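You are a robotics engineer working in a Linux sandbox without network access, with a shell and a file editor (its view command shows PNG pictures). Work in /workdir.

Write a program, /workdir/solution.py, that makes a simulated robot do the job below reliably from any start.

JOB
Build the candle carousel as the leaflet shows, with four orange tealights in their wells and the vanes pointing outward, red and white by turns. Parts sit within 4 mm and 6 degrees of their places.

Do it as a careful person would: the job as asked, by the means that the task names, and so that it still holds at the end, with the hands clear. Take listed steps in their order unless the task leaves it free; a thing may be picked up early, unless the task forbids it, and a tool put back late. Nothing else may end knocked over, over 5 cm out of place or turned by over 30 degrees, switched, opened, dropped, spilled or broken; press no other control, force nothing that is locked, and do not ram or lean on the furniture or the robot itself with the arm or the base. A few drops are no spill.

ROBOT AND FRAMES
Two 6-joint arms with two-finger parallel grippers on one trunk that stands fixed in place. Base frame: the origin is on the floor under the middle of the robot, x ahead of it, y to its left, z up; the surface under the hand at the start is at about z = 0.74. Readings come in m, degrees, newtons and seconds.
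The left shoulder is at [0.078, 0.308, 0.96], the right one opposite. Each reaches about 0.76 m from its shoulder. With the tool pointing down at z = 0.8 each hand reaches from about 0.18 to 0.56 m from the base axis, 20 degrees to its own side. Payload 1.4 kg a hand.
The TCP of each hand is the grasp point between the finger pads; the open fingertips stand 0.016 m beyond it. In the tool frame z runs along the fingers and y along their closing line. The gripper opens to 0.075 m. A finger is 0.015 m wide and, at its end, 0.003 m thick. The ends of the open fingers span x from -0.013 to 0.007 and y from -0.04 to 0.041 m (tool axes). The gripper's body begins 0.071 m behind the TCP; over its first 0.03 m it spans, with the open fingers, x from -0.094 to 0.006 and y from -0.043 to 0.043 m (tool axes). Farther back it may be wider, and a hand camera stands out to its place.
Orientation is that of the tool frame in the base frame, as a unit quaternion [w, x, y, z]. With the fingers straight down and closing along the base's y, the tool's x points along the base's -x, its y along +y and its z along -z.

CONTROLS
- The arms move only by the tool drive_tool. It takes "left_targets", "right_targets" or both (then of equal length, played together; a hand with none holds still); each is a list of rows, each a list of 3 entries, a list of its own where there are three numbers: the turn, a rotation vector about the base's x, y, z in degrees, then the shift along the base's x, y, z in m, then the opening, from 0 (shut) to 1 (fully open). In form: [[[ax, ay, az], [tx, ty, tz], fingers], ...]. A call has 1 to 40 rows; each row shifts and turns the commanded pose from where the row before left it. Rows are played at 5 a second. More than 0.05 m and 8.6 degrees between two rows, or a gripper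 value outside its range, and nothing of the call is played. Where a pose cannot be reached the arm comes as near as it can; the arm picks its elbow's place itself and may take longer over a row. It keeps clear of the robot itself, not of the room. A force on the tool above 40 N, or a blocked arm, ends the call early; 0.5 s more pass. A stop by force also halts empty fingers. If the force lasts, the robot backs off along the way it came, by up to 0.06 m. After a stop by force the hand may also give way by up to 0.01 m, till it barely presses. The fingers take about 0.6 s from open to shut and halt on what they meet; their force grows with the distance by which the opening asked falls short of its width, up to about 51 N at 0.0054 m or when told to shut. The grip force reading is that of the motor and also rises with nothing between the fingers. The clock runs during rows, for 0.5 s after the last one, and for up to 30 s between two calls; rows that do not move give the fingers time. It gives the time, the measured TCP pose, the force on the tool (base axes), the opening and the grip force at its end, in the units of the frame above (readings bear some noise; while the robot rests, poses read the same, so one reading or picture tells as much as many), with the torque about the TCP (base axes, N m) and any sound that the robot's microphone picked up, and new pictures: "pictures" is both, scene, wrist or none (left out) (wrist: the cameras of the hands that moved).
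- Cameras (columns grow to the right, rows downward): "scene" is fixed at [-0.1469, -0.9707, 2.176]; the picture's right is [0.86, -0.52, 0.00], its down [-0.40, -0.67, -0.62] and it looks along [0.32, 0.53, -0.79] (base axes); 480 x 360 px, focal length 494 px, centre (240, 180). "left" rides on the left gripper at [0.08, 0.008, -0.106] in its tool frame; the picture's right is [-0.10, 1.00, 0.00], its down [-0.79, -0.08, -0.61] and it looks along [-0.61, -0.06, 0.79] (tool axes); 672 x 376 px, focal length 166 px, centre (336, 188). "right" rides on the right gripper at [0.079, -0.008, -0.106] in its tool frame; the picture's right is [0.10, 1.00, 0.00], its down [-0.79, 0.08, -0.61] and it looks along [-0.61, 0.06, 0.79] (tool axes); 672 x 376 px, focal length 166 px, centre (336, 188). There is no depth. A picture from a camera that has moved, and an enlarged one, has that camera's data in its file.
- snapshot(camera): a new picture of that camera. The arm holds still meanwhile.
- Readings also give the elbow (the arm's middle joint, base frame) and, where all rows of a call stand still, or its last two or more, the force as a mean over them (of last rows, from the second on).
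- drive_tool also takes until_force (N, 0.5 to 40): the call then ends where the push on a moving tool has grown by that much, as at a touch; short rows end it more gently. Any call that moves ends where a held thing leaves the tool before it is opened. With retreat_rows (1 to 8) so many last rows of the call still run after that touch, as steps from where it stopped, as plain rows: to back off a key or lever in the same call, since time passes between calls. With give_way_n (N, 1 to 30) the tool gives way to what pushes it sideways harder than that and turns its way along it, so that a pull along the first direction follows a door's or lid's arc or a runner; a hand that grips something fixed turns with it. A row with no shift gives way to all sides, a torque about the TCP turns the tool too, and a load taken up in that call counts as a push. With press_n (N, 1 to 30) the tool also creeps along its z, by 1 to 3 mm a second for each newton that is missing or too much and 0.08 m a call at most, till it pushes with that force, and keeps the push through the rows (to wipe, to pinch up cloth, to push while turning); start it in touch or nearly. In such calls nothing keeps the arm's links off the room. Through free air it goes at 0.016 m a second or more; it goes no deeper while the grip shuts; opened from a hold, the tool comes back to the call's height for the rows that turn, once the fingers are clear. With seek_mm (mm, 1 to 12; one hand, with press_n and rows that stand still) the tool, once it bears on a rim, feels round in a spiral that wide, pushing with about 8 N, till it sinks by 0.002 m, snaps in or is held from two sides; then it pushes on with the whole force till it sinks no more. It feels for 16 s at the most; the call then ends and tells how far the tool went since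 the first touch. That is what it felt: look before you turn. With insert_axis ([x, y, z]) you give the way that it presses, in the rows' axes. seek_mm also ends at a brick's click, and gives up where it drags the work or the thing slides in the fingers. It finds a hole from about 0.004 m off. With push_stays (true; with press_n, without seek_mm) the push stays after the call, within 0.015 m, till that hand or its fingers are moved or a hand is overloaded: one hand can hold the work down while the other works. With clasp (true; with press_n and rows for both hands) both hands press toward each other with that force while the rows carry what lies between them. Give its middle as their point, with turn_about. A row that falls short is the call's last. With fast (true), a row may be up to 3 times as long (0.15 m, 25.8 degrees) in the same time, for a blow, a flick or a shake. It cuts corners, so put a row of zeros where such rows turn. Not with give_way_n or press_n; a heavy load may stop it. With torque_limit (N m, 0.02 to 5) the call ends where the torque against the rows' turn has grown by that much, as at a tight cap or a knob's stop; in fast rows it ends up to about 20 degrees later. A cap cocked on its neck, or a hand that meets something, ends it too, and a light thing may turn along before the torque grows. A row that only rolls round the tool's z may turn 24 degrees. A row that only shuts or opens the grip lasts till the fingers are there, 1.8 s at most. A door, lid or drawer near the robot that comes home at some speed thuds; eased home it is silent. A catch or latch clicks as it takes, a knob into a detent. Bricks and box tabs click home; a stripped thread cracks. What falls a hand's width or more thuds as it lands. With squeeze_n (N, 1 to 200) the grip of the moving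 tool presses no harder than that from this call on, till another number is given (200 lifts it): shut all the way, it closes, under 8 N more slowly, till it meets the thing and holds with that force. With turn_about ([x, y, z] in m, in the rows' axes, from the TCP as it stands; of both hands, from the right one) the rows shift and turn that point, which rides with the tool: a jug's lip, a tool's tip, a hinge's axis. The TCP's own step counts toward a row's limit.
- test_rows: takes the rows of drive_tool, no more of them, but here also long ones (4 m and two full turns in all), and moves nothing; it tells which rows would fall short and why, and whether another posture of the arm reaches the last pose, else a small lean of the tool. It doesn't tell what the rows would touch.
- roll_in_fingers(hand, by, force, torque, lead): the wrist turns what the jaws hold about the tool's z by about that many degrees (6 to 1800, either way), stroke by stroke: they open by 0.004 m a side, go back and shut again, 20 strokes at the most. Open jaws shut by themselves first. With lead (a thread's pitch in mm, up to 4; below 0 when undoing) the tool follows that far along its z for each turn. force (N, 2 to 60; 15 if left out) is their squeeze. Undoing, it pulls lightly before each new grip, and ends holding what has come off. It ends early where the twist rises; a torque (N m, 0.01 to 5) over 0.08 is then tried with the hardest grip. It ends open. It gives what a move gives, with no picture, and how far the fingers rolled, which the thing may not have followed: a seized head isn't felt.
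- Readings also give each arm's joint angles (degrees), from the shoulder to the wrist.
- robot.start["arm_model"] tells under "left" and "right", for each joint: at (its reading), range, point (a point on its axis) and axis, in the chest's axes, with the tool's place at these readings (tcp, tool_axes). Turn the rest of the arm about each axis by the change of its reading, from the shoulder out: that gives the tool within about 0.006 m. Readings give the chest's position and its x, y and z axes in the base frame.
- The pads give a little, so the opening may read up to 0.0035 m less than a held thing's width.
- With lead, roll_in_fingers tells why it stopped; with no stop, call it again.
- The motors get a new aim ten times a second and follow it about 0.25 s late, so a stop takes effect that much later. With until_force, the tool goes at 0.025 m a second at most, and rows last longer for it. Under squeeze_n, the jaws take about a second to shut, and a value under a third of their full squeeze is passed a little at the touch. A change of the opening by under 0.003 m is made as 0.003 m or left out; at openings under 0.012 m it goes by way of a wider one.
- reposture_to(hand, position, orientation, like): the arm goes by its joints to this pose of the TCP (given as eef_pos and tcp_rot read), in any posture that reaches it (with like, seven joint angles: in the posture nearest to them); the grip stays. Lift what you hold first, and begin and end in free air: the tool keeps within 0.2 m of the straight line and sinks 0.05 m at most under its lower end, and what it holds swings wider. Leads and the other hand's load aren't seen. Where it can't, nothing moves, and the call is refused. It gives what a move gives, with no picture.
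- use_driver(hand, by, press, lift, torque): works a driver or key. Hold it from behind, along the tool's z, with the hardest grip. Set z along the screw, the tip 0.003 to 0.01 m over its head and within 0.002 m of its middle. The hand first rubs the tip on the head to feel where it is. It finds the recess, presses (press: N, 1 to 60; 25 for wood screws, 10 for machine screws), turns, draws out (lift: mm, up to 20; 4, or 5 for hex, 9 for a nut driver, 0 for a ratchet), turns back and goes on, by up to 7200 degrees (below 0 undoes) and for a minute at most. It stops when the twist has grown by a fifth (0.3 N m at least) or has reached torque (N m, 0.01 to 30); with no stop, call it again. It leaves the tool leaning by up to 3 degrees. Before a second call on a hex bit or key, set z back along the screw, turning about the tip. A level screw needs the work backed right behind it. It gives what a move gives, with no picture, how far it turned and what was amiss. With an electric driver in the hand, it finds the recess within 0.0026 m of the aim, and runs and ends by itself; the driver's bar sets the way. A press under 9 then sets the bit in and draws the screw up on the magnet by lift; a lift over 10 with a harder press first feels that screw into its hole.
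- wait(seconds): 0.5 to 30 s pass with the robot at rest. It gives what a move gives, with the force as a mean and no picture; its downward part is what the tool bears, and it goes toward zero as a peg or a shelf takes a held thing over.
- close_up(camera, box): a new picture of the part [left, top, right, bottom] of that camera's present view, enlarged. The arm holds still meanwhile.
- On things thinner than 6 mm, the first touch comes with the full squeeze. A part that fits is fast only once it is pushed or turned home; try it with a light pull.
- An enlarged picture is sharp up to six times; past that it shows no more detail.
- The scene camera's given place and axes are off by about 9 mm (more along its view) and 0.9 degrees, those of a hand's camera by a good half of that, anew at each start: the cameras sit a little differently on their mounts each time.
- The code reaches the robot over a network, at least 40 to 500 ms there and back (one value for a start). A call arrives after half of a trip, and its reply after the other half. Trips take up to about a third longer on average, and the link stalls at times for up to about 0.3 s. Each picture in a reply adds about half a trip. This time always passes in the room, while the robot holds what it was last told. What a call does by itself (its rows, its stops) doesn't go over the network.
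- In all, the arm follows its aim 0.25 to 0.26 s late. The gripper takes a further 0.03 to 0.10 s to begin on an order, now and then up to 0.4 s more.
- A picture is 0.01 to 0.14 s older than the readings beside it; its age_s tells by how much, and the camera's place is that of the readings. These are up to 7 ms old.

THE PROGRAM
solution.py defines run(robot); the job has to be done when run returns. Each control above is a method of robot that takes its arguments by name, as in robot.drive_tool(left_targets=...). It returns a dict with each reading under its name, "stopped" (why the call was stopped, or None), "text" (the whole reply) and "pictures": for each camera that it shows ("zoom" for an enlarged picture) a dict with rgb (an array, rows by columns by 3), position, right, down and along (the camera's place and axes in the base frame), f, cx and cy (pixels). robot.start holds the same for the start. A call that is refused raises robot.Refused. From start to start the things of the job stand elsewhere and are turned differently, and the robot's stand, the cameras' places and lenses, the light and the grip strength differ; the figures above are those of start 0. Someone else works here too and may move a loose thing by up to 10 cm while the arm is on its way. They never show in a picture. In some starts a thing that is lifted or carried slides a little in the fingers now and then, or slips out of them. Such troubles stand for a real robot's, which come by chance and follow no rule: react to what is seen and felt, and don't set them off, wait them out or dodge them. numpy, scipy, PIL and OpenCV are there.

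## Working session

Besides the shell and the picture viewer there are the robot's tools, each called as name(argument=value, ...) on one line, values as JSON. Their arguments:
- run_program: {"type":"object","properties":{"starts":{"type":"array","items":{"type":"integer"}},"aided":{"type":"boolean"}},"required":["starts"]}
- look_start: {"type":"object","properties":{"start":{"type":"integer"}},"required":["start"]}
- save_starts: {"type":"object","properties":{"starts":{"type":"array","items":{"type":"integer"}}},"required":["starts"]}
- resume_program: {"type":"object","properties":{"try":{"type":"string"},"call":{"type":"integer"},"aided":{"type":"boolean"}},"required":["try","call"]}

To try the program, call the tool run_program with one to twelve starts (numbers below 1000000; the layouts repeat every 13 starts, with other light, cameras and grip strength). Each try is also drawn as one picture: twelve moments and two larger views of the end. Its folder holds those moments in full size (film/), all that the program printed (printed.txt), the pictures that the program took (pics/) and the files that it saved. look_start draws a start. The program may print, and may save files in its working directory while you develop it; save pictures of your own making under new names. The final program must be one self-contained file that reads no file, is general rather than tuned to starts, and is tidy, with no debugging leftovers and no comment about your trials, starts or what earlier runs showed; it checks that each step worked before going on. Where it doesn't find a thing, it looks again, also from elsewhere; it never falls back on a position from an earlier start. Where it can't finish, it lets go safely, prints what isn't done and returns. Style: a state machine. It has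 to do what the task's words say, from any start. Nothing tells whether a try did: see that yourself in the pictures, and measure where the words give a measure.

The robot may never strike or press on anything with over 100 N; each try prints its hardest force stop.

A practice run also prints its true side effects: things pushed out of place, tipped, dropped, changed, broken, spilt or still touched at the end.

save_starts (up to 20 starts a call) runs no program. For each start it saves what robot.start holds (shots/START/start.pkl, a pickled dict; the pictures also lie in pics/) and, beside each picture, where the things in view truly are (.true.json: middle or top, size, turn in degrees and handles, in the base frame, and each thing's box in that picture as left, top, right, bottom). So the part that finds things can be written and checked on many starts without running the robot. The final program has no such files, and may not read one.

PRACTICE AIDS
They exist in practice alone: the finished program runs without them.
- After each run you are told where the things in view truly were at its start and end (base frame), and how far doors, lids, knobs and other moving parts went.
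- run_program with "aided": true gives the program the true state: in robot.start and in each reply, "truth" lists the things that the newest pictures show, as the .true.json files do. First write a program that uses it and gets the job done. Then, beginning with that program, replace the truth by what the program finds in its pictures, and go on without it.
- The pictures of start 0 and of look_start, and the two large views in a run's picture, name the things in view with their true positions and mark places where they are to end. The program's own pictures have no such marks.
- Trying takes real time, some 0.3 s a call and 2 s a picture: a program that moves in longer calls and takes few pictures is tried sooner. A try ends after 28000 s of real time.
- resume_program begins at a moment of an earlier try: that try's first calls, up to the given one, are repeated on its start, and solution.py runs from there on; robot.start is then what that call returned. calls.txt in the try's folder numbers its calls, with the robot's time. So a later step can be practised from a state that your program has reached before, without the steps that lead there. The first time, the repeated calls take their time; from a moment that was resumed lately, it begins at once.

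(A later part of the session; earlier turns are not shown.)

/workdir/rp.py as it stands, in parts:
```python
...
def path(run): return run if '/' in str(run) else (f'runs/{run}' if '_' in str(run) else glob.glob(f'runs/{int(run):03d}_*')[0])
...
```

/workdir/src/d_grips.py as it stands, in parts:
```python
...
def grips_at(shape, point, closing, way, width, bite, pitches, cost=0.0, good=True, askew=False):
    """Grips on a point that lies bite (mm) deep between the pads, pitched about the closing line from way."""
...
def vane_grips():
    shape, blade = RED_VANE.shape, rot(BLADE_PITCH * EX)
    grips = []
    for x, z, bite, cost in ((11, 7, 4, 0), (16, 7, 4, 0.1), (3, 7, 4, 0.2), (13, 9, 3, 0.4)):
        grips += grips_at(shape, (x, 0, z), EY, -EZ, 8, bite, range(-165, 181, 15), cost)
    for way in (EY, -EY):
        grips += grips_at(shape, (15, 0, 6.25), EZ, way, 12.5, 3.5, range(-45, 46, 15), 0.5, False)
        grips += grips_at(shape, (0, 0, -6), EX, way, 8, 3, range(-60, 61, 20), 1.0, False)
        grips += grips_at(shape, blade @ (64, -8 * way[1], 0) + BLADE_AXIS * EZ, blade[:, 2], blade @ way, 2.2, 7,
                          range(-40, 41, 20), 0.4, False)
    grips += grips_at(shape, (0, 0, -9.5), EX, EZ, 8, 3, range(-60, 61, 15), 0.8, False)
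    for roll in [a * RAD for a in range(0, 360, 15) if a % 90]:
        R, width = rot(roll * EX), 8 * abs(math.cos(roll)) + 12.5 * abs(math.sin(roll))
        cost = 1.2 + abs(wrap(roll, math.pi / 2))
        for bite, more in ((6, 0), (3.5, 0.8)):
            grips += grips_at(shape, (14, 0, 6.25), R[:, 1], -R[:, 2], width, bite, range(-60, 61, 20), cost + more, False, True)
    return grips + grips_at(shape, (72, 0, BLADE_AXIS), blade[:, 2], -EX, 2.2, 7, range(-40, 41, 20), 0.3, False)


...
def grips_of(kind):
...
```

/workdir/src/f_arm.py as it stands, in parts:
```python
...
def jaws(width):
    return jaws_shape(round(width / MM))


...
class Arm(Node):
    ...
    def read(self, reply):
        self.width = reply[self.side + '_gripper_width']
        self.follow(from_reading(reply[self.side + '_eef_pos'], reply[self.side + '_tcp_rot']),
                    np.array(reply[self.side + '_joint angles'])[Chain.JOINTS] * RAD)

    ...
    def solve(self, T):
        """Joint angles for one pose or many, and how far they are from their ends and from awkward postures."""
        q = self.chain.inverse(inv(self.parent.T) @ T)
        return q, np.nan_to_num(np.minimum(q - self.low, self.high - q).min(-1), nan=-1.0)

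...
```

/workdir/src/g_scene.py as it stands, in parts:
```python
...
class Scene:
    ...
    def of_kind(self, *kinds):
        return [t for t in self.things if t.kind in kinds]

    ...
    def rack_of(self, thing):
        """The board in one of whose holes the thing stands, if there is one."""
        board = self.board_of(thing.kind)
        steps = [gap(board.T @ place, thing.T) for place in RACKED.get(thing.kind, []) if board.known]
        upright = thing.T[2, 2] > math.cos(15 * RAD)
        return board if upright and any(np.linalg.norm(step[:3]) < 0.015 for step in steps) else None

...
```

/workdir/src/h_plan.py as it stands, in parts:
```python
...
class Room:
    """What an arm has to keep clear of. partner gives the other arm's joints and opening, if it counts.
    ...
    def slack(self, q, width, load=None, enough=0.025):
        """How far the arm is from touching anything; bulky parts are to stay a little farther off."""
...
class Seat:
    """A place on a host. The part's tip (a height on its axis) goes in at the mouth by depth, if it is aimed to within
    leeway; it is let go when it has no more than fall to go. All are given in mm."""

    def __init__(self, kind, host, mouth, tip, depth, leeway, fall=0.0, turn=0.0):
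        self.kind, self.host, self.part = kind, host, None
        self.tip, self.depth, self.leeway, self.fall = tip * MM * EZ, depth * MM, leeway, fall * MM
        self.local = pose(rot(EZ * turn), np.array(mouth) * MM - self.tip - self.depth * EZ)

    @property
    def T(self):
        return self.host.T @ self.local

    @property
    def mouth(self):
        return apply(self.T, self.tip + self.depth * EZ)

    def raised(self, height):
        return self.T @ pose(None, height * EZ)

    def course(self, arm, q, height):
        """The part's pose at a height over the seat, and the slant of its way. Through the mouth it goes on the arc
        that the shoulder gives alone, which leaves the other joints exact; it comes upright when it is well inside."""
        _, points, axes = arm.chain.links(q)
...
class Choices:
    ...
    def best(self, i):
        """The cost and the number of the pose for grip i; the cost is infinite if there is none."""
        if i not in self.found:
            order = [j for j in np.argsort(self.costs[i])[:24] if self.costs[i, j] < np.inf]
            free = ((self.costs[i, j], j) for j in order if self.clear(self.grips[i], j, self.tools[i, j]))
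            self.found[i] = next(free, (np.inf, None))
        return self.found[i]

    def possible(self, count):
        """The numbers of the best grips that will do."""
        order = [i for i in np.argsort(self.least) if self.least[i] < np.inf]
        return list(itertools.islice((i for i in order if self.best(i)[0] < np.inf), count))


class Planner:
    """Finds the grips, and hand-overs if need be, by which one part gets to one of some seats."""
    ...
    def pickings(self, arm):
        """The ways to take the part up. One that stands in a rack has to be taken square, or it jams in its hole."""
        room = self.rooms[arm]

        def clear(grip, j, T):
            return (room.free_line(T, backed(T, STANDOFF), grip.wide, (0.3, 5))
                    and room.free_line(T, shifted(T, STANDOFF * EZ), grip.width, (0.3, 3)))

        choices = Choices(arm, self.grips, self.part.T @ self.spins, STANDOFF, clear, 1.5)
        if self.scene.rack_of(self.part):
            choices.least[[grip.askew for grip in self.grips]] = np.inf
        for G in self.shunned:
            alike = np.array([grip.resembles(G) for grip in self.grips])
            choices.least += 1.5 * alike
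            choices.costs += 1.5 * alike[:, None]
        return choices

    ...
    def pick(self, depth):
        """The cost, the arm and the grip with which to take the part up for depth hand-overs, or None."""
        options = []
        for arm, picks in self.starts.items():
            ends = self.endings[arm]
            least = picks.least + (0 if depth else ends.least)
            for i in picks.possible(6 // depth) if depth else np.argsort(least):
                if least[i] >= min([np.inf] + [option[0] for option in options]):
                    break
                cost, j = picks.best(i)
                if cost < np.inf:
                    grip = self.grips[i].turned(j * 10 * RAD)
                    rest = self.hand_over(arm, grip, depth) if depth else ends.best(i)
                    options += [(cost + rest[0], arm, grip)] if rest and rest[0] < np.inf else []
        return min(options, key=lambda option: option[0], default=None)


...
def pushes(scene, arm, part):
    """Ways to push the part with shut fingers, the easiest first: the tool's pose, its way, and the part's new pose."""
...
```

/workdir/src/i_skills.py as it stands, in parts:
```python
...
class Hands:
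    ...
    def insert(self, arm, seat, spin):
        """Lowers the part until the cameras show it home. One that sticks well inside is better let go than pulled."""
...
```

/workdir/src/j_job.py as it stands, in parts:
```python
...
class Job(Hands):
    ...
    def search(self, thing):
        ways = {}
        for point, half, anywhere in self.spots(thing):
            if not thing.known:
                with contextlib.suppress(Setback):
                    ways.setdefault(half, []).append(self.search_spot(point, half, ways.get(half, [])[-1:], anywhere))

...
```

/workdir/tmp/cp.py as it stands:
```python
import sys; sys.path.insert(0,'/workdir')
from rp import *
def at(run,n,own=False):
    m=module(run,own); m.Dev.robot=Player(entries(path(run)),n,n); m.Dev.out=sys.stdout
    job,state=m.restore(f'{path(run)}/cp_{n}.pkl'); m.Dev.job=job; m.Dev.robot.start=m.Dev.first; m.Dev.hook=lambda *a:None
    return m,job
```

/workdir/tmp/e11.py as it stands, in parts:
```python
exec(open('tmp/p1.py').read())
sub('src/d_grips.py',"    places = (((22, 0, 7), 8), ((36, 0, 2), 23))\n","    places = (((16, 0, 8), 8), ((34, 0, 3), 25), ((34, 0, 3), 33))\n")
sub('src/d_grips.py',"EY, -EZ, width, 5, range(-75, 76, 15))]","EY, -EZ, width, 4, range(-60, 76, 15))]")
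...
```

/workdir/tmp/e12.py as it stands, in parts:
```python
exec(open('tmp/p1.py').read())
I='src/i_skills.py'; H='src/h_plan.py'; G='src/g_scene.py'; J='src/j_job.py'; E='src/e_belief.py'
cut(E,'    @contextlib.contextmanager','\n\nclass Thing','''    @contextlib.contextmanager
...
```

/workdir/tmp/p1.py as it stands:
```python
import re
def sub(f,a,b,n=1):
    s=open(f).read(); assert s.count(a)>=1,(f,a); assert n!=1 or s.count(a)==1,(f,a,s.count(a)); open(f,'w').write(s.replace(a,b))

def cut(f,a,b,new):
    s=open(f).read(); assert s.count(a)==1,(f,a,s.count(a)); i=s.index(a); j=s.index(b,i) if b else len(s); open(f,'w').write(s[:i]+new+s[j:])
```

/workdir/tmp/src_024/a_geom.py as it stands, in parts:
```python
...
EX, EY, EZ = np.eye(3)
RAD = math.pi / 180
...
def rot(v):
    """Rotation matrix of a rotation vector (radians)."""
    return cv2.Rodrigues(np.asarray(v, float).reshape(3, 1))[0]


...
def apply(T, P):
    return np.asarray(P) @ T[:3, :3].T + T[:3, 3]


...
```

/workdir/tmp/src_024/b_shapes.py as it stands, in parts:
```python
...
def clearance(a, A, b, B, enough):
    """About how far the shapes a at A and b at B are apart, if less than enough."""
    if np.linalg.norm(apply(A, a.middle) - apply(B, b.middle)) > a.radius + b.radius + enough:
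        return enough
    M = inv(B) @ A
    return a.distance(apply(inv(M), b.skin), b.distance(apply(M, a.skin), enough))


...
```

```bash
cd /workdir && cat > tmp/g1.py <<'EOF'
import sys,re,glob
import numpy as np
for f in sorted(glob.glob('runs/02[0-9]_*/notes.txt')):
    L=open(f).read().split('\n'); last=None
    for i,l in enumerate(L):
        if l.startswith('   ') and 'vane [' in l and 'things' in L[i-1]: last=l
        if re.match(r'\d+ grasp .* vane',l) and last:
            z=[float(x) for x in re.findall(r'-?\d+\.?\d*(?:e-?\d+)?',l.split(' G ')[1])]
            tr=re.search(r'true\[(.*?)\]',last); 
            nxt=[x for x in L[i+1:i+9] if ' width ' in x or ' measure ' in x or 'setback' in x][:2]
            rolled=abs(z[4])>0.1 and z[0]<30 and abs(z[4])<0.98 and abs(z[5])>0.05
            if tr and rolled: print(f.split('/')[1],l.split()[0],tr.group(1).replace('  ',' '),'RACK' if tr.group(1).split()[2].startswith('765') else '','roll',round(np.degrees(np.arctan2(z[4],-z[5]))),'|',' '.join(nxt[0].split()[1:]),'|',re.sub(' +',' ',nxt[1])[-50:] if len(nxt)>1 else '')
            last=None
EOF
./py tmp/g1.py
```

```text
021_start2 807  454. -328. 753.  roll 35 | width 12.7 13.7 | sur -1.0 r 0.13 [-1.22 1.01 -1.78 5.45 13.49 6.98]
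022_start2 749  454. -328. 753.  roll 20 | width 7.1 11.8 | 2 sur 2.9 r 0.13 [ 1.38 0.34 1.85 -6.21 1.72 1.86]
022_start2 827  602. -169. 747.  roll 50 | width 13.9 14.7 | .85 sur 0.1 r 0.12 [-0.17 0.18 0.6 0.3 -0.82 0.08]
024_start10 576  254. -128. 746.  roll 35 | width 12.8 13.7 | sur 0.8 r 0.14 [ 1.66 0.44 -1.24 -0.15 1.85 -0.28]
024_start10 868  541. -118. 747.  roll 35 | width 7.3 13.7 | 4 sur 1.7 r 0.14 [-1.49 0.35 0.77 7.14 2.09 -0.97]
024_start4 617  380. -237. 752.  roll 50 | width 14.0 14.7 |  sur 0.1 r 0.17 [ 0.25 0.29 -0.7 0.11 -1.08 -0.1 ]
024_start7 791  356. -194. 747.  roll 50 | width 14.0 14.7 | r 0.1 r 0.14 [ 0.27 -0.22 -0.79 -1.14 -0.37 -0.36]
024_start7 1334 385. 50. 747.  roll 50 | width 13.7 14.7 |  sur 1.2 r 0.13 [ 1.08 1.23 -1.74 -0.59 0.04 0.03]
026_start1 796  365. -436. 752.  roll 30 | width 7.4 13.2 | 3 sur 6.3 r 0.15 [ 1.62 -0.27 4.2 -5.12 2.39 0.87]
026_start12 712  448. -430. 754.  roll 30 | width 11.8 13.2 | 7.7 r 0.16 [ 2.82 -0.84 -1.54 -15.87 -26.14 -6.59]
026_start12 789  594. -399. 765. RACK roll 15 | width 9.6 11.0 | 3 sur 1.2 r 0.12 [ 1. 0.37 0.19 -0.81 -11.04 0.06]
026_start3 801  589. -193. 765. RACK roll 15 | width 8.8 11.0 |  sur 0.4 r 0.13 [-0.29 -0.2 -1.19 -0.29 2.88 0.36]
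026_start3 959  542. -218. 749.  roll -165 | width 7.0 8.0 | 9 sur 2.7 r 0.17 [ 0.63 0.94 -2.08 0.46 -0. -0.1 ]
```

```bash
cd /workdir && cat > tmp/e13.py <<'EOF'
exec(open('tmp/p1.py').read())
H='src/h_plan.py'; D='src/d_grips.py'; J='src/j_job.py'
sub(H,"choices.least[[grip.askew for grip in self.grips]] = np.inf","choices.least[[grip.twists for grip in self.grips]] = np.inf")
sub(H,"One that stands in a rack has to be taken square, or it jams in its hole.","One that stands in a rack must not be twisted, or it jams in its hole.")
sub(D,'''    @property
    def wide(self):''','''    @property
    def twists(self):
        """Whether the pads are likely to turn the part: they don't on a vane's root that is taken corner to corner."""
        return self.askew and self.width < 0.0143

    @property
    def wide(self):''')
sub(D,'''        for bite, more in ((6, 0), (3.5, 0.8)):
            grips += grips_at(shape, (14, 0, 6.25), R''','''        for x, bite, more in [(14, 6, 0), (14, 3.5, 0.8)] + [(18.5, 4.5, 0.4)] * (width > 14.3):
            grips += grips_at(shape, (x, 0, 6.25), R''')
sub(H,'''    options = []
    for arm, A, way, T in itertools.chain(*(itertools.islice(pushes(scene, arm, part), 25) for arm in scene.arms)):''','''    options, arms = [], [] if scene.rack_of(part) else scene.arms
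    for arm, A, way, T in itertools.chain(*(itertools.islice(pushes(scene, arm, part), 25) for arm in arms)):''')
EOF
./py tmp/e13.py && ./py build.py dev && cat > tmp/d13.py <<'EOF'
import sys,time; sys.path.insert(0,'/workdir/tmp')
from cp import *
np.set_printoptions(precision=1,suppress=True,linewidth=200)
for run in sys.argv[1:]:
  n=int([l.split()[0] for l in open(path(run)+'/notes.txt') if 'state CHOOSE' in l][0])
  m,job=at(run,n); sc=job.scene; m.note=lambda *a:None
  for t in sc.of_kind(*m.VANES):
    if not sc.rack_of(t): t.known=False
  for t in sc.of_kind(*m.VANES):
    if t.known:
        pl=m.Planner(sc,t); s=[]
        for a,ch in pl.starts.items():
            ii=ch.possible(40)
            s.append(f'{a.side[0]}{len(ii)}: '+' '.join(f"{ch.best(i)[0]:.1f}/w{ch.grips[i].width*1e3:.1f}x{m.apply(ch.grips[i].G,(0,0,0.012))[0]*1e3:.0f}" for i in ii[:4]))
        print(run,t.T[:3,3]*1e3,*s)
EOF
./py tmp/d13.py 026_start12 026_start11 026_start3 024_start7 026_start5
```

```text
dev 2737 lines
026_start12 [ 510.15 -371.75  765.11] l0:  r25: 0.4/w8.0x11 0.5/w8.0x11 0.5/w8.0x16 0.6/w8.0x11
026_start12 [ 511.72 -260.89  767.24] l0:  r31: 0.4/w8.0x11 0.5/w8.0x11 0.5/w8.0x16 0.6/w8.0x16
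026_start12 [ 590.71 -373.77  765.48] l0:  r0: 
026_start11 [ 510.3  -266.37  765.3 ] l0:  r28: 0.5/w8.0x11 0.5/w8.0x11 0.5/w8.0x11 0.6/w8.0x11
026_start11 [ 511.35 -154.17  767.21] l0:  r23: 0.4/w8.0x11 0.5/w8.0x16 0.6/w8.0x3 0.6/w8.0x11
026_start11 [ 589.76 -265.71  767.59] l0:  r0: 
026_start3 [ 502.98 -153.06  767.96] l2: 3.0/w14.5x14 3.8/w14.5x13 r23: 0.4/w8.0x11 0.5/w8.0x16 0.5/w8.0x11 0.6/w8.0x3
026_start3 [ 423.54 -154.27  767.48] l4: 0.5/w8.0x11 0.7/w8.0x16 0.7/w8.0x3 1.0/w8.0x12 r27: 0.3/w8.0x11 0.4/w8.0x11 0.4/w8.0x16 0.5/w8.0x16
026_start3 [ 582.58 -151.32  768.18] l0:  r3: 2.7/w14.5x19 3.3/w14.5x14 4.5/w8.0x3
024_start7 [ 502.48 -267.26  765.06] l0:  r27: 0.5/w8.0x11 0.5/w8.0x11 0.5/w8.0x11 0.5/w8.0x11
024_start7 [ 422.47 -265.22  766.07] l0:  r30: 0.5/w8.0x11 0.5/w8.0x11 0.5/w8.0x11 0.5/w8.0x11
024_start7 [ 503.76 -155.07  767.78] l0:  r25: 0.4/w8.0x11 0.5/w8.0x16 0.5/w8.0x11 0.6/w8.0x3
024_start7 [ 582.26 -267.29  766.63] l0:  r0: 
026_start5 [ 474.62 -251.62  765.13] l0:  r26: 0.5/w8.0x11 0.5/w8.0x11 0.5/w8.0x11 0.5/w8.0x11
026_start5 [ 470.77 -138.92  768.99] l4: 1.2/w8.0x3 1.2/w8.0x11 1.5/w8.0x16 1.7/w8.0x12 r24: 0.4/w8.0x11 0.4/w8.0x11 0.5/w8.0x16 0.5/w8.0x16
026_start5 [ 551.71 -137.15  766.43] l0:  r11: 1.0/w8.0x11 1.2/w8.0x3 1.4/w8.0x14 1.6/w8.0x11
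026_start5 [ 554.42 -248.29  767.07] l0:  r24: 1.3/w8.0x11 1.3/w8.0x11 1.4/w8.0x16 1.5/w8.0x3
```

```bash
cd /workdir && cat > tmp/d14.py <<'EOF'
import sys,time; sys.path.insert(0,'/workdir/tmp')
from cp import *
np.set_printoptions(precision=1,suppress=True,linewidth=200)
for run in sys.argv[1:]:
  n=int([l.split()[0] for l in open(path(run)+'/notes.txt') if 'state CHOOSE' in l][0])
  m,job=at(run,n); sc=job.scene; m.note=lambda *a:None
  t=max((t for t in sc.of_kind(*m.VANES) if sc.rack_of(t)),key=lambda t:t.T[0,3]); arm=sc.arms[1]
  room=m.Room(sc,arm,skip=t); print(run,t.T[:3,3]*1e3,t.T[:3,2]*57.3)
  for g in m.grips_of(m.RED_VANE):
    T=t.T@g.G; q,r=arm.solve(T)
    if r>0 and not g.twists and T[2,2]<0:
        hits=[(next((x.kind.name for x in sc.things if x.shape is s and np.allclose(x.T,O)),'zone'),nm,round(c*1e3,1)) for s,O,_ in room.solids for nm,b in (('jaw',m.jaws(g.wide)),('palm',m.PALM)) for c in [m.clearance(b,T,s,O,0.01)] if c<(0.001 if nm=='jaw' else 0.007)]
        print(f'w{g.width*1e3:.1f} x{m.apply(g.G,(0,0,0.012))[0]*1e3:.0f}',g.G[:3,2],'room',round(r*57.3),'slack',round(room.slack(q,g.wide)*1e3,1),hits)
EOF
./py tmp/d14.py 026_start12 2>&1 | head -50
```

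```text
026_start12 [ 590.71 -373.77  765.48] [-1.26 -1.47 57.27]
w8.0 x11 [ 0.5   0.   -0.87] room 4 slack 0.9 [('vane board', 'jaw', np.float64(0.9))]
w8.0 x11 [ 0.26  0.   -0.97] room 3 slack 2.6 []
w8.0 x11 [ 0.  0. -1.] room 1 slack 3.5 []
w8.0 x16 [ 0.5   0.   -0.87] room 5 slack 2.7 []
w8.0 x16 [ 0.26  0.   -0.97] room 3 slack 3.1 []
w8.0 x16 [ 0.  0. -1.] room 1 slack 3.5 []
w8.0 x3 [ 0.5   0.   -0.87] room 4 slack 1.1 []
w8.0 x3 [ 0.26  0.   -0.97] room 2 slack 2.8 []
w8.0 x3 [ 0.  0. -1.] room 2 slack 3.5 []
w8.0 x12 [ 0.5   0.   -0.87] room 4 slack 3.6 []
w8.0 x13 [ 0.26  0.   -0.97] room 3 slack 5.3 []
w8.0 x13 [ 0.  0. -1.] room 0 slack 6.4 []
w14.5 x14 [ 0.34  0.66 -0.66] room 29 slack -2.9 [('vane board', 'jaw', np.float64(-2.9))]
w14.5 x15 [ 0.64  0.54 -0.54] room 23 slack -6.4 [('vane board', 'jaw', np.float64(-3.7)), ('vane board', 'palm', np.float64(3.7)), ('white vane', 'jaw', np.float64(-3.1)), ('white vane', 'palm', np.float64(-0.4))]
w14.5 x15 [ 0.87  0.35 -0.35] room 10 slack -20.0 [('vane board', 'jaw', np.float64(-5.9)), ('vane board', 'palm', np.float64(-14.0)), ('white vane', 'jaw', np.float64(-3.5)), ('white vane', 'palm', np.float64(-4.4)), ('red vane', 'palm', np.float64(-0.6))]
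w14.5 x15 [ 0.34  0.66 -0.66] room 35 slack -6.8 [('vane board', 'jaw', np.float64(-5.2)), ('vane board', 'palm', np.float64(6.5)), ('white vane', 'jaw', np.float64(-3.5)), ('white vane', 'palm', np.float64(-0.8))]
w14.5 x14 [ 0.    0.71 -0.71] room 29 slack -3.9 [('vane board', 'jaw', np.float64(-4.0))]
w14.5 x14 [-0.34  0.66 -0.66] room 22 slack -23.8 [('vane board', 'jaw', np.float64(-3.4)), ('zone', 'palm', np.float64(-17.8))]
w14.5 x13 [-0.64  0.54 -0.54] room 9 slack -40.1 [('vane board', 'jaw', np.float64(-3.0)), ('red vane', 'jaw', np.float64(-2.5)), ('red vane', 'palm', np.float64(0.5)), ('zone', 'palm', np.float64(-34.2))]
w14.5 x14 [ 0.    0.71 -0.71] room 35 slack -12.4 [('vane board', 'jaw', np.float64(-2.2)), ('zone', 'jaw', np.float64(-7.6)), ('zone', 'palm', np.float64(-6.4))]
w14.5 x13 [ 0.34  0.66 -0.66] room 29 slack -3.1 [('vane board', 'jaw', np.float64(-3.1))]
w14.5 x13 [ 0.64  0.54 -0.54] room 22 slack -5.8 [('vane board', 'jaw', np.float64(-3.5)), ('vane board', 'palm', np.float64(5.2)), ('white vane', 'jaw', np.float64(-3.1)), ('white vane', 'palm', np.float64(0.1))]
w14.5 x13 [ 0.87  0.35 -0.35] room 9 slack -17.5 [('vane board', 'jaw', np.float64(-5.2)), ('vane board', 'palm', np.float64(-11.5)), ('white vane', 'jaw', np.float64(-3.5)), ('white vane', 'palm', np.float64(-4.2)), ('red vane', 'palm', np.float64(0.4))]
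w14.5 x14 [ 0.34  0.66 -0.66] room 35 slack -5.7 [('vane board', 'jaw', np.float64(-4.6)), ('vane board', 'palm', np.float64(6.5)), ('white vane', 'jaw', np.float64(-3.5)), ('white vane', 'palm', np.float64(0.3))]
w14.5 x14 [ 0.    0.71 -0.71] room 29 slack -2.7 [('vane board', 'jaw', np.float64(-2.7))]
w14.5 x15 [-0.34  0.66 -0.66] room 22 slack -22.2 [('vane board', 'jaw', np.float64(-2.2)), ('zone', 'palm', np.float64(-16.2))]
w14.5 x15 [-0.64  0.54 -0.54] room 9 slack -40.0 [('vane board', 'jaw', np.float64(-1.4)), ('red vane', 'jaw', np.float64(-2.5)), ('red vane', 'palm', np.float64(2.3)), ('zone', 'palm', np.float64(-34.0))]
w14.5 x18 [ 0.64  0.54 -0.54] room 23 slack -6.7 [('vane board', 'jaw', np.float64(-2.5)), ('vane board', 'palm', np.float64(3.0)), ('white vane', 'jaw', np.float64(-1.6)), ('white vane', 'palm', np.float64(-0.8))]
w14.5 x19 [ 0.87  0.35 -0.35] room 11 slack -22.4 [('vane board', 'jaw', np.float64(-4.4)), ('vane board', 'palm', np.float64(-16.4)), ('white vane', 'jaw', np.float64(-3.5)), ('white vane', 'palm', np.float64(-5.4)), ('red vane', 'palm', np.float64(-0.5))]
w14.5 x19 [ 0.    0.71 -0.71] room 29 slack -1.3 [('vane board', 'jaw', np.float64(-1.4))]
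w14.8 x14 [ 0.34  0.81 -0.47] room 28 slack -8.4 [('vane board', 'jaw', np.float64(-4.7)), ('vane board', 'palm', np.float64(4.7)), ('red vane', 'jaw', np.float64(-8.4)), ('red vane', 'palm', np.float64(2.0)), ('white vane', 'palm', np.float64(3.6))]
w14.8 x15 [ 0.64  0.66 -0.38] room 23 slack -10.9 [('vane board', 'jaw', np.float64(-6.1)), ('vane board', 'palm', np.float64(-1.6)), ('red vane', 'jaw', np.float64(-6.4)), ('white vane', 'jaw', np.float64(-2.5)), ('white vane', 'palm', np.float64(-4.9))]
w14.8 x14 [ 0.    0.87 -0.5 ] room 30 slack -17.8 [('vane board', 'jaw', np.float64(-5.7)), ('vane board', 'palm', np.float64(6.1)), ('red vane', 'jaw', np.float64(-8.5)), ('red vane', 'palm', np.float64(3.1)), ('white vane', 'jaw', np.float64(-9.6)), ('white vane', 'palm', np.float64(0.7)), ('zone', 'palm', np.float64(-11.8))]
w14.8 x14 [-0.34  0.81 -0.47] room 25 slack -39.7 [('vane board', 'jaw', np.float64(-4.8)), ('red vane', 'jaw', np.float64(-8.8)), ('red vane', 'palm', np.float64(0.1)), ('white vane', 'jaw', np.float64(-1.5)), ('zone', 'palm', np.float64(-33.8))]
w14.8 x13 [-0.64  0.66 -0.38] room 14 slack -40.3 [('vane board', 'jaw', np.float64(-3.2)), ('red vane', 'jaw', np.float64(-9.4)), ('red vane', 'palm', np.float64(-1.8)), ('zone', 'palm', np.float64(-34.3))]
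w14.8 x14 [ 0.    0.87 -0.5 ] room 32 slack -12.8 [('vane board', 'jaw', np.float64(-2.3)), ('red vane', 'jaw', np.float64(-7.5)), ('red vane', 'palm', np.float64(4.5)), ('zone', 'jaw', np.float64(-7.1)), ('zone', 'palm', np.float64(-6.8))]
w14.8 x13 [ 0.34  0.81 -0.47] room 28 slack -8.3 [('vane board', 'jaw', np.float64(-4.3)), ('vane board', 'palm', np.float64(5.8)), ('red vane', 'jaw', np.float64(-8.3)), ('red vane', 'palm', np.float64(4.5)), ('white vane', 'palm', np.float64(3.0))]
w14.8 x13 [ 0.64  0.66 -0.38] room 22 slack -8.9 [('vane board', 'jaw', np.float64(-5.9)), ('vane board', 'palm', np.float64(-0.5)), ('red vane', 'jaw', np.float64(-4.5)), ('white vane', 'jaw', np.float64(-5.0)), ('white vane', 'palm', np.float64(-3.0))]
w14.8 x14 [ 0.34  0.81 -0.47] room 35 slack -19.8 [('vane board', 'jaw', np.float64(-6.6)), ('vane board', 'palm', np.float64(-3.5)), ('red vane', 'jaw', np.float64(0.3)), ('red vane', 'palm', np.float64(4.5)), ('white vane', 'jaw', np.float64(-7.0)), ('white vane', 'palm', np.float64(-13.8))]
w14.8 x14 [ 0.    0.87 -0.5 ] room 30 slack -17.7 [('vane board', 'jaw', np.float64(-5.3)), ('red vane', 'jaw', np.float64(-7.4)), ('red vane', 'palm', np.float64(5.3)), ('white vane', 'jaw', np.float64(-8.1)), ('white vane', 'palm', np.float64(2.2)), ('zone', 'palm', np.float64(-11.7))]
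w14.8 x15 [-0.34  0.81 -0.47] room 24 slack -38.6 [('vane board', 'jaw', np.float64(-3.9)), ('red vane', 'jaw', np.float64(-8.7)), ('red vane', 'palm', np.float64(-0.5)), ('white vane', 'jaw', np.float64(-0.0)), ('zone', 'palm', np.float64(-32.7))]
w14.8 x15 [-0.64  0.66 -0.38] room 14 slack -40.3 [('vane board', 'jaw', np.float64(-1.6)), ('red vane', 'jaw', np.float64(-9.6)), ('red vane', 'palm', np.float64(-0.7)), ('zone', 'palm', np.float64(-34.2))]
w14.8 x18 [ 0.64  0.66 -0.38] room 23 slack -10.8 [('vane board', 'jaw', np.float64(-5.3)), ('vane board', 'palm', np.float64(-1.1)), ('red vane', 'jaw', np.float64(-6.4)), ('white vane', 'jaw', np.float64(-1.1)), ('white vane', 'palm', np.float64(-4.8))]
w14.8 x19 [ 0.87  0.43 -0.25] room 11 slack -22.0 [('vane board', 'jaw', np.float64(-7.4)), ('vane board', 'palm', np.float64(-16.1)), ('red vane', 'jaw', np.float64(-0.6)), ('white vane', 'jaw', np.float64(-8.1)), ('white vane', 'palm', np.float64(-14.8)), ('red vane', 'palm', np.float64(0.1))]
w14.8 x19 [ 0.34  0.81 -0.47] room 34 slack -20.9 [('vane board', 'jaw', np.float64(-6.6)), ('vane board', 'palm', np.float64(-0.9)), ('red vane', 'jaw', np.float64(-3.3)), ('red vane', 'palm', np.float64(1.9)), ('white vane', 'jaw', np.float64(-4.5)), ('white vane', 'palm', np.float64(-14.9))]
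w14.8 x19 [ 0.    0.87 -0.5 ] room 30 slack -19.1 [('vane board', 'jaw', np.float64(-4.1)), ('vane board', 'palm', np.float64(6.7)), ('red vane', 'jaw', np.float64(-8.4)), ('red vane', 'palm', np.float64(4.4)), ('white vane', 'jaw', np.float64(-8.1)), ('white vane', 'palm', np.float64(2.0)), ('zone', 'palm', np.float64(-13.2))]
```

```bash
cd /workdir && cat > tmp/e14.py <<'EOF'
exec(open('tmp/p1.py').read())
D='src/d_grips.py'
sub(D,'''        """Whether the pads are likely to turn the part: they don't on a vane's root that is taken corner to corner."""
        return self.askew and self.width < 0.0143''','''        """Whether the pads may turn a vane by much: it is taken neither nearly square nor corner to corner."""
        return self.askew and 0.0095 < self.width < 0.0143''')
sub(D,'''    for way in (EY, -EY):
''','''    for x, R in itertools.product((12, 16), (rot(4 * RAD * EX), rot(-4 * RAD * EX))):
        grips += grips_at(shape, (x, 0, 8), R[:, 1], -R[:, 2], 8.6, 3.5, range(-30, 46, 15), 1.0, askew=True)
    for way in (EY, -EY):
''')
EOF
./py tmp/e14.py && ./py build.py dev && ./py tmp/d13.py 026_start12 026_start11 026_start3 024_start7 | grep "\[ 5[89]"; (./py tmp/dry.py 026_start11 > tmp/o1.txt 2>&1 & ./py tmp/dry.py 026_start12 > tmp/o2.txt 2>&1; wait; cat tmp/o1.txt tmp/o2.txt | cut -c150-700)
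```

```text
dev 2739 lines
026_start12 [ 590.71 -373.77  765.48] l0:  r14: 2.9/w8.6x15 3.0/w8.6x11 3.1/w8.6x12 3.1/w8.6x11
026_start11 [ 589.76 -265.71  767.59] l0:  r7: 3.3/w8.6x17 3.3/w8.6x13 3.4/w8.6x12 3.9/w8.6x15
026_start3 [ 582.58 -151.32  768.18] l0:  r6: 2.7/w14.5x19 3.3/w14.5x14 3.4/w8.6x12 3.6/w8.6x17
024_start7 [ 582.26 -267.29  766.63] l0:  r10: 2.6/w8.6x13 2.6/w8.6x17 2.7/w8.6x12 2.9/w8.6x15

ee:d0,c-0.16,t0 [l86] hub:d0,c-0.36,t0 [l88] white:d0,c1.63,t0 x2 [r67] red v:d0,c1.75,t-60 x2 fork-60 [r66] white:d0,c1.65,t0 x2 [r62] red v:d0,c3.21,t120 x2 fork96 fork29 [r64] white:d2,c8.24,t0 h5.62 h3.01 [r63] red v:d2,c6.53,t-60 fork-60 h4.5 h2.05 [r90] finia:d0,c-0.37,t0 [l84] | moves 194 cpu 27

0,c0.08,t0 [l83] hub:d0,c-0.42,t0 [r95] red v:d0,c0.86,t0 x2 [r71] red v:d0,c1.19,t0 x2 [r76] white:d0,c1.49,t0 x2 [r70] red v:d2,c4.64,t0 h3.92 h2.29 [r75] white:d2,c6.03,t0 h3.41 h1.34 [r79] white:d0,c4.07,t-120 fork-120 [r78] finia:d0,c-0.12,t0 [l80] | moves 174 cpu 37
```

```bash
cd /workdir && cat > tmp/e15.py <<'EOF'
exec(open('tmp/p1.py').read())
D='src/d_grips.py'
sub(D,'''        """Whether the pads may turn a vane by much: it is taken neither nearly square nor corner to corner."""
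        return self.askew and 0.0095 < self.width < 0.0143''','''        """Whether the pads may turn the part by much."""
        return self.askew and self.width > 0.0095''')
sub(D,'''    for x, R in itertools.product((12, 16), (rot(4 * RAD * EX), rot(-4 * RAD * EX))):
        grips += grips_at(shape, (x, 0, 8), R[:, 1], -R[:, 2], 8.6, 3.5, range(-30, 46, 15), 1.0, askew=True)
''','''    for x, roll in itertools.product((12, 16), (4, -4, 8, -8)):
        R = rot(roll * RAD * EX)
        grips += grips_at(shape, (x, 0, 8), R[:, 1], -R[:, 2], 8 + abs(roll) / 7, 3.5, range(-30, 46, 15), roll ** 2 / 16, askew=True)
''')
sub(D,'''        for x, bite, more in [(14, 6, 0), (14, 3.5, 0.8)] + [(18.5, 4.5, 0.4)] * (width > 14.3):
            grips += grips_at(shape, (x, 0, 6.25), R''','''        for bite, more in ((6, 0), (3.5, 0.8)):
            grips += grips_at(shape, (14, 0, 6.25), R''')
EOF
./py tmp/e15.py && ./py build.py dev && ./py tmp/d13.py 026_start12 026_start3 | grep "\[ 5[89]"
```

```text
dev 2740 lines
026_start12 [ 590.71 -373.77  765.48] l0:  r30: 2.9/w8.6x15 3.0/w8.6x11 3.1/w8.6x12 3.1/w8.6x11
026_start3 [ 582.58 -151.32  768.18] l0:  r12: 3.4/w8.6x12 3.6/w8.6x17 3.7/w8.6x13 4.5/w8.0x3
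```

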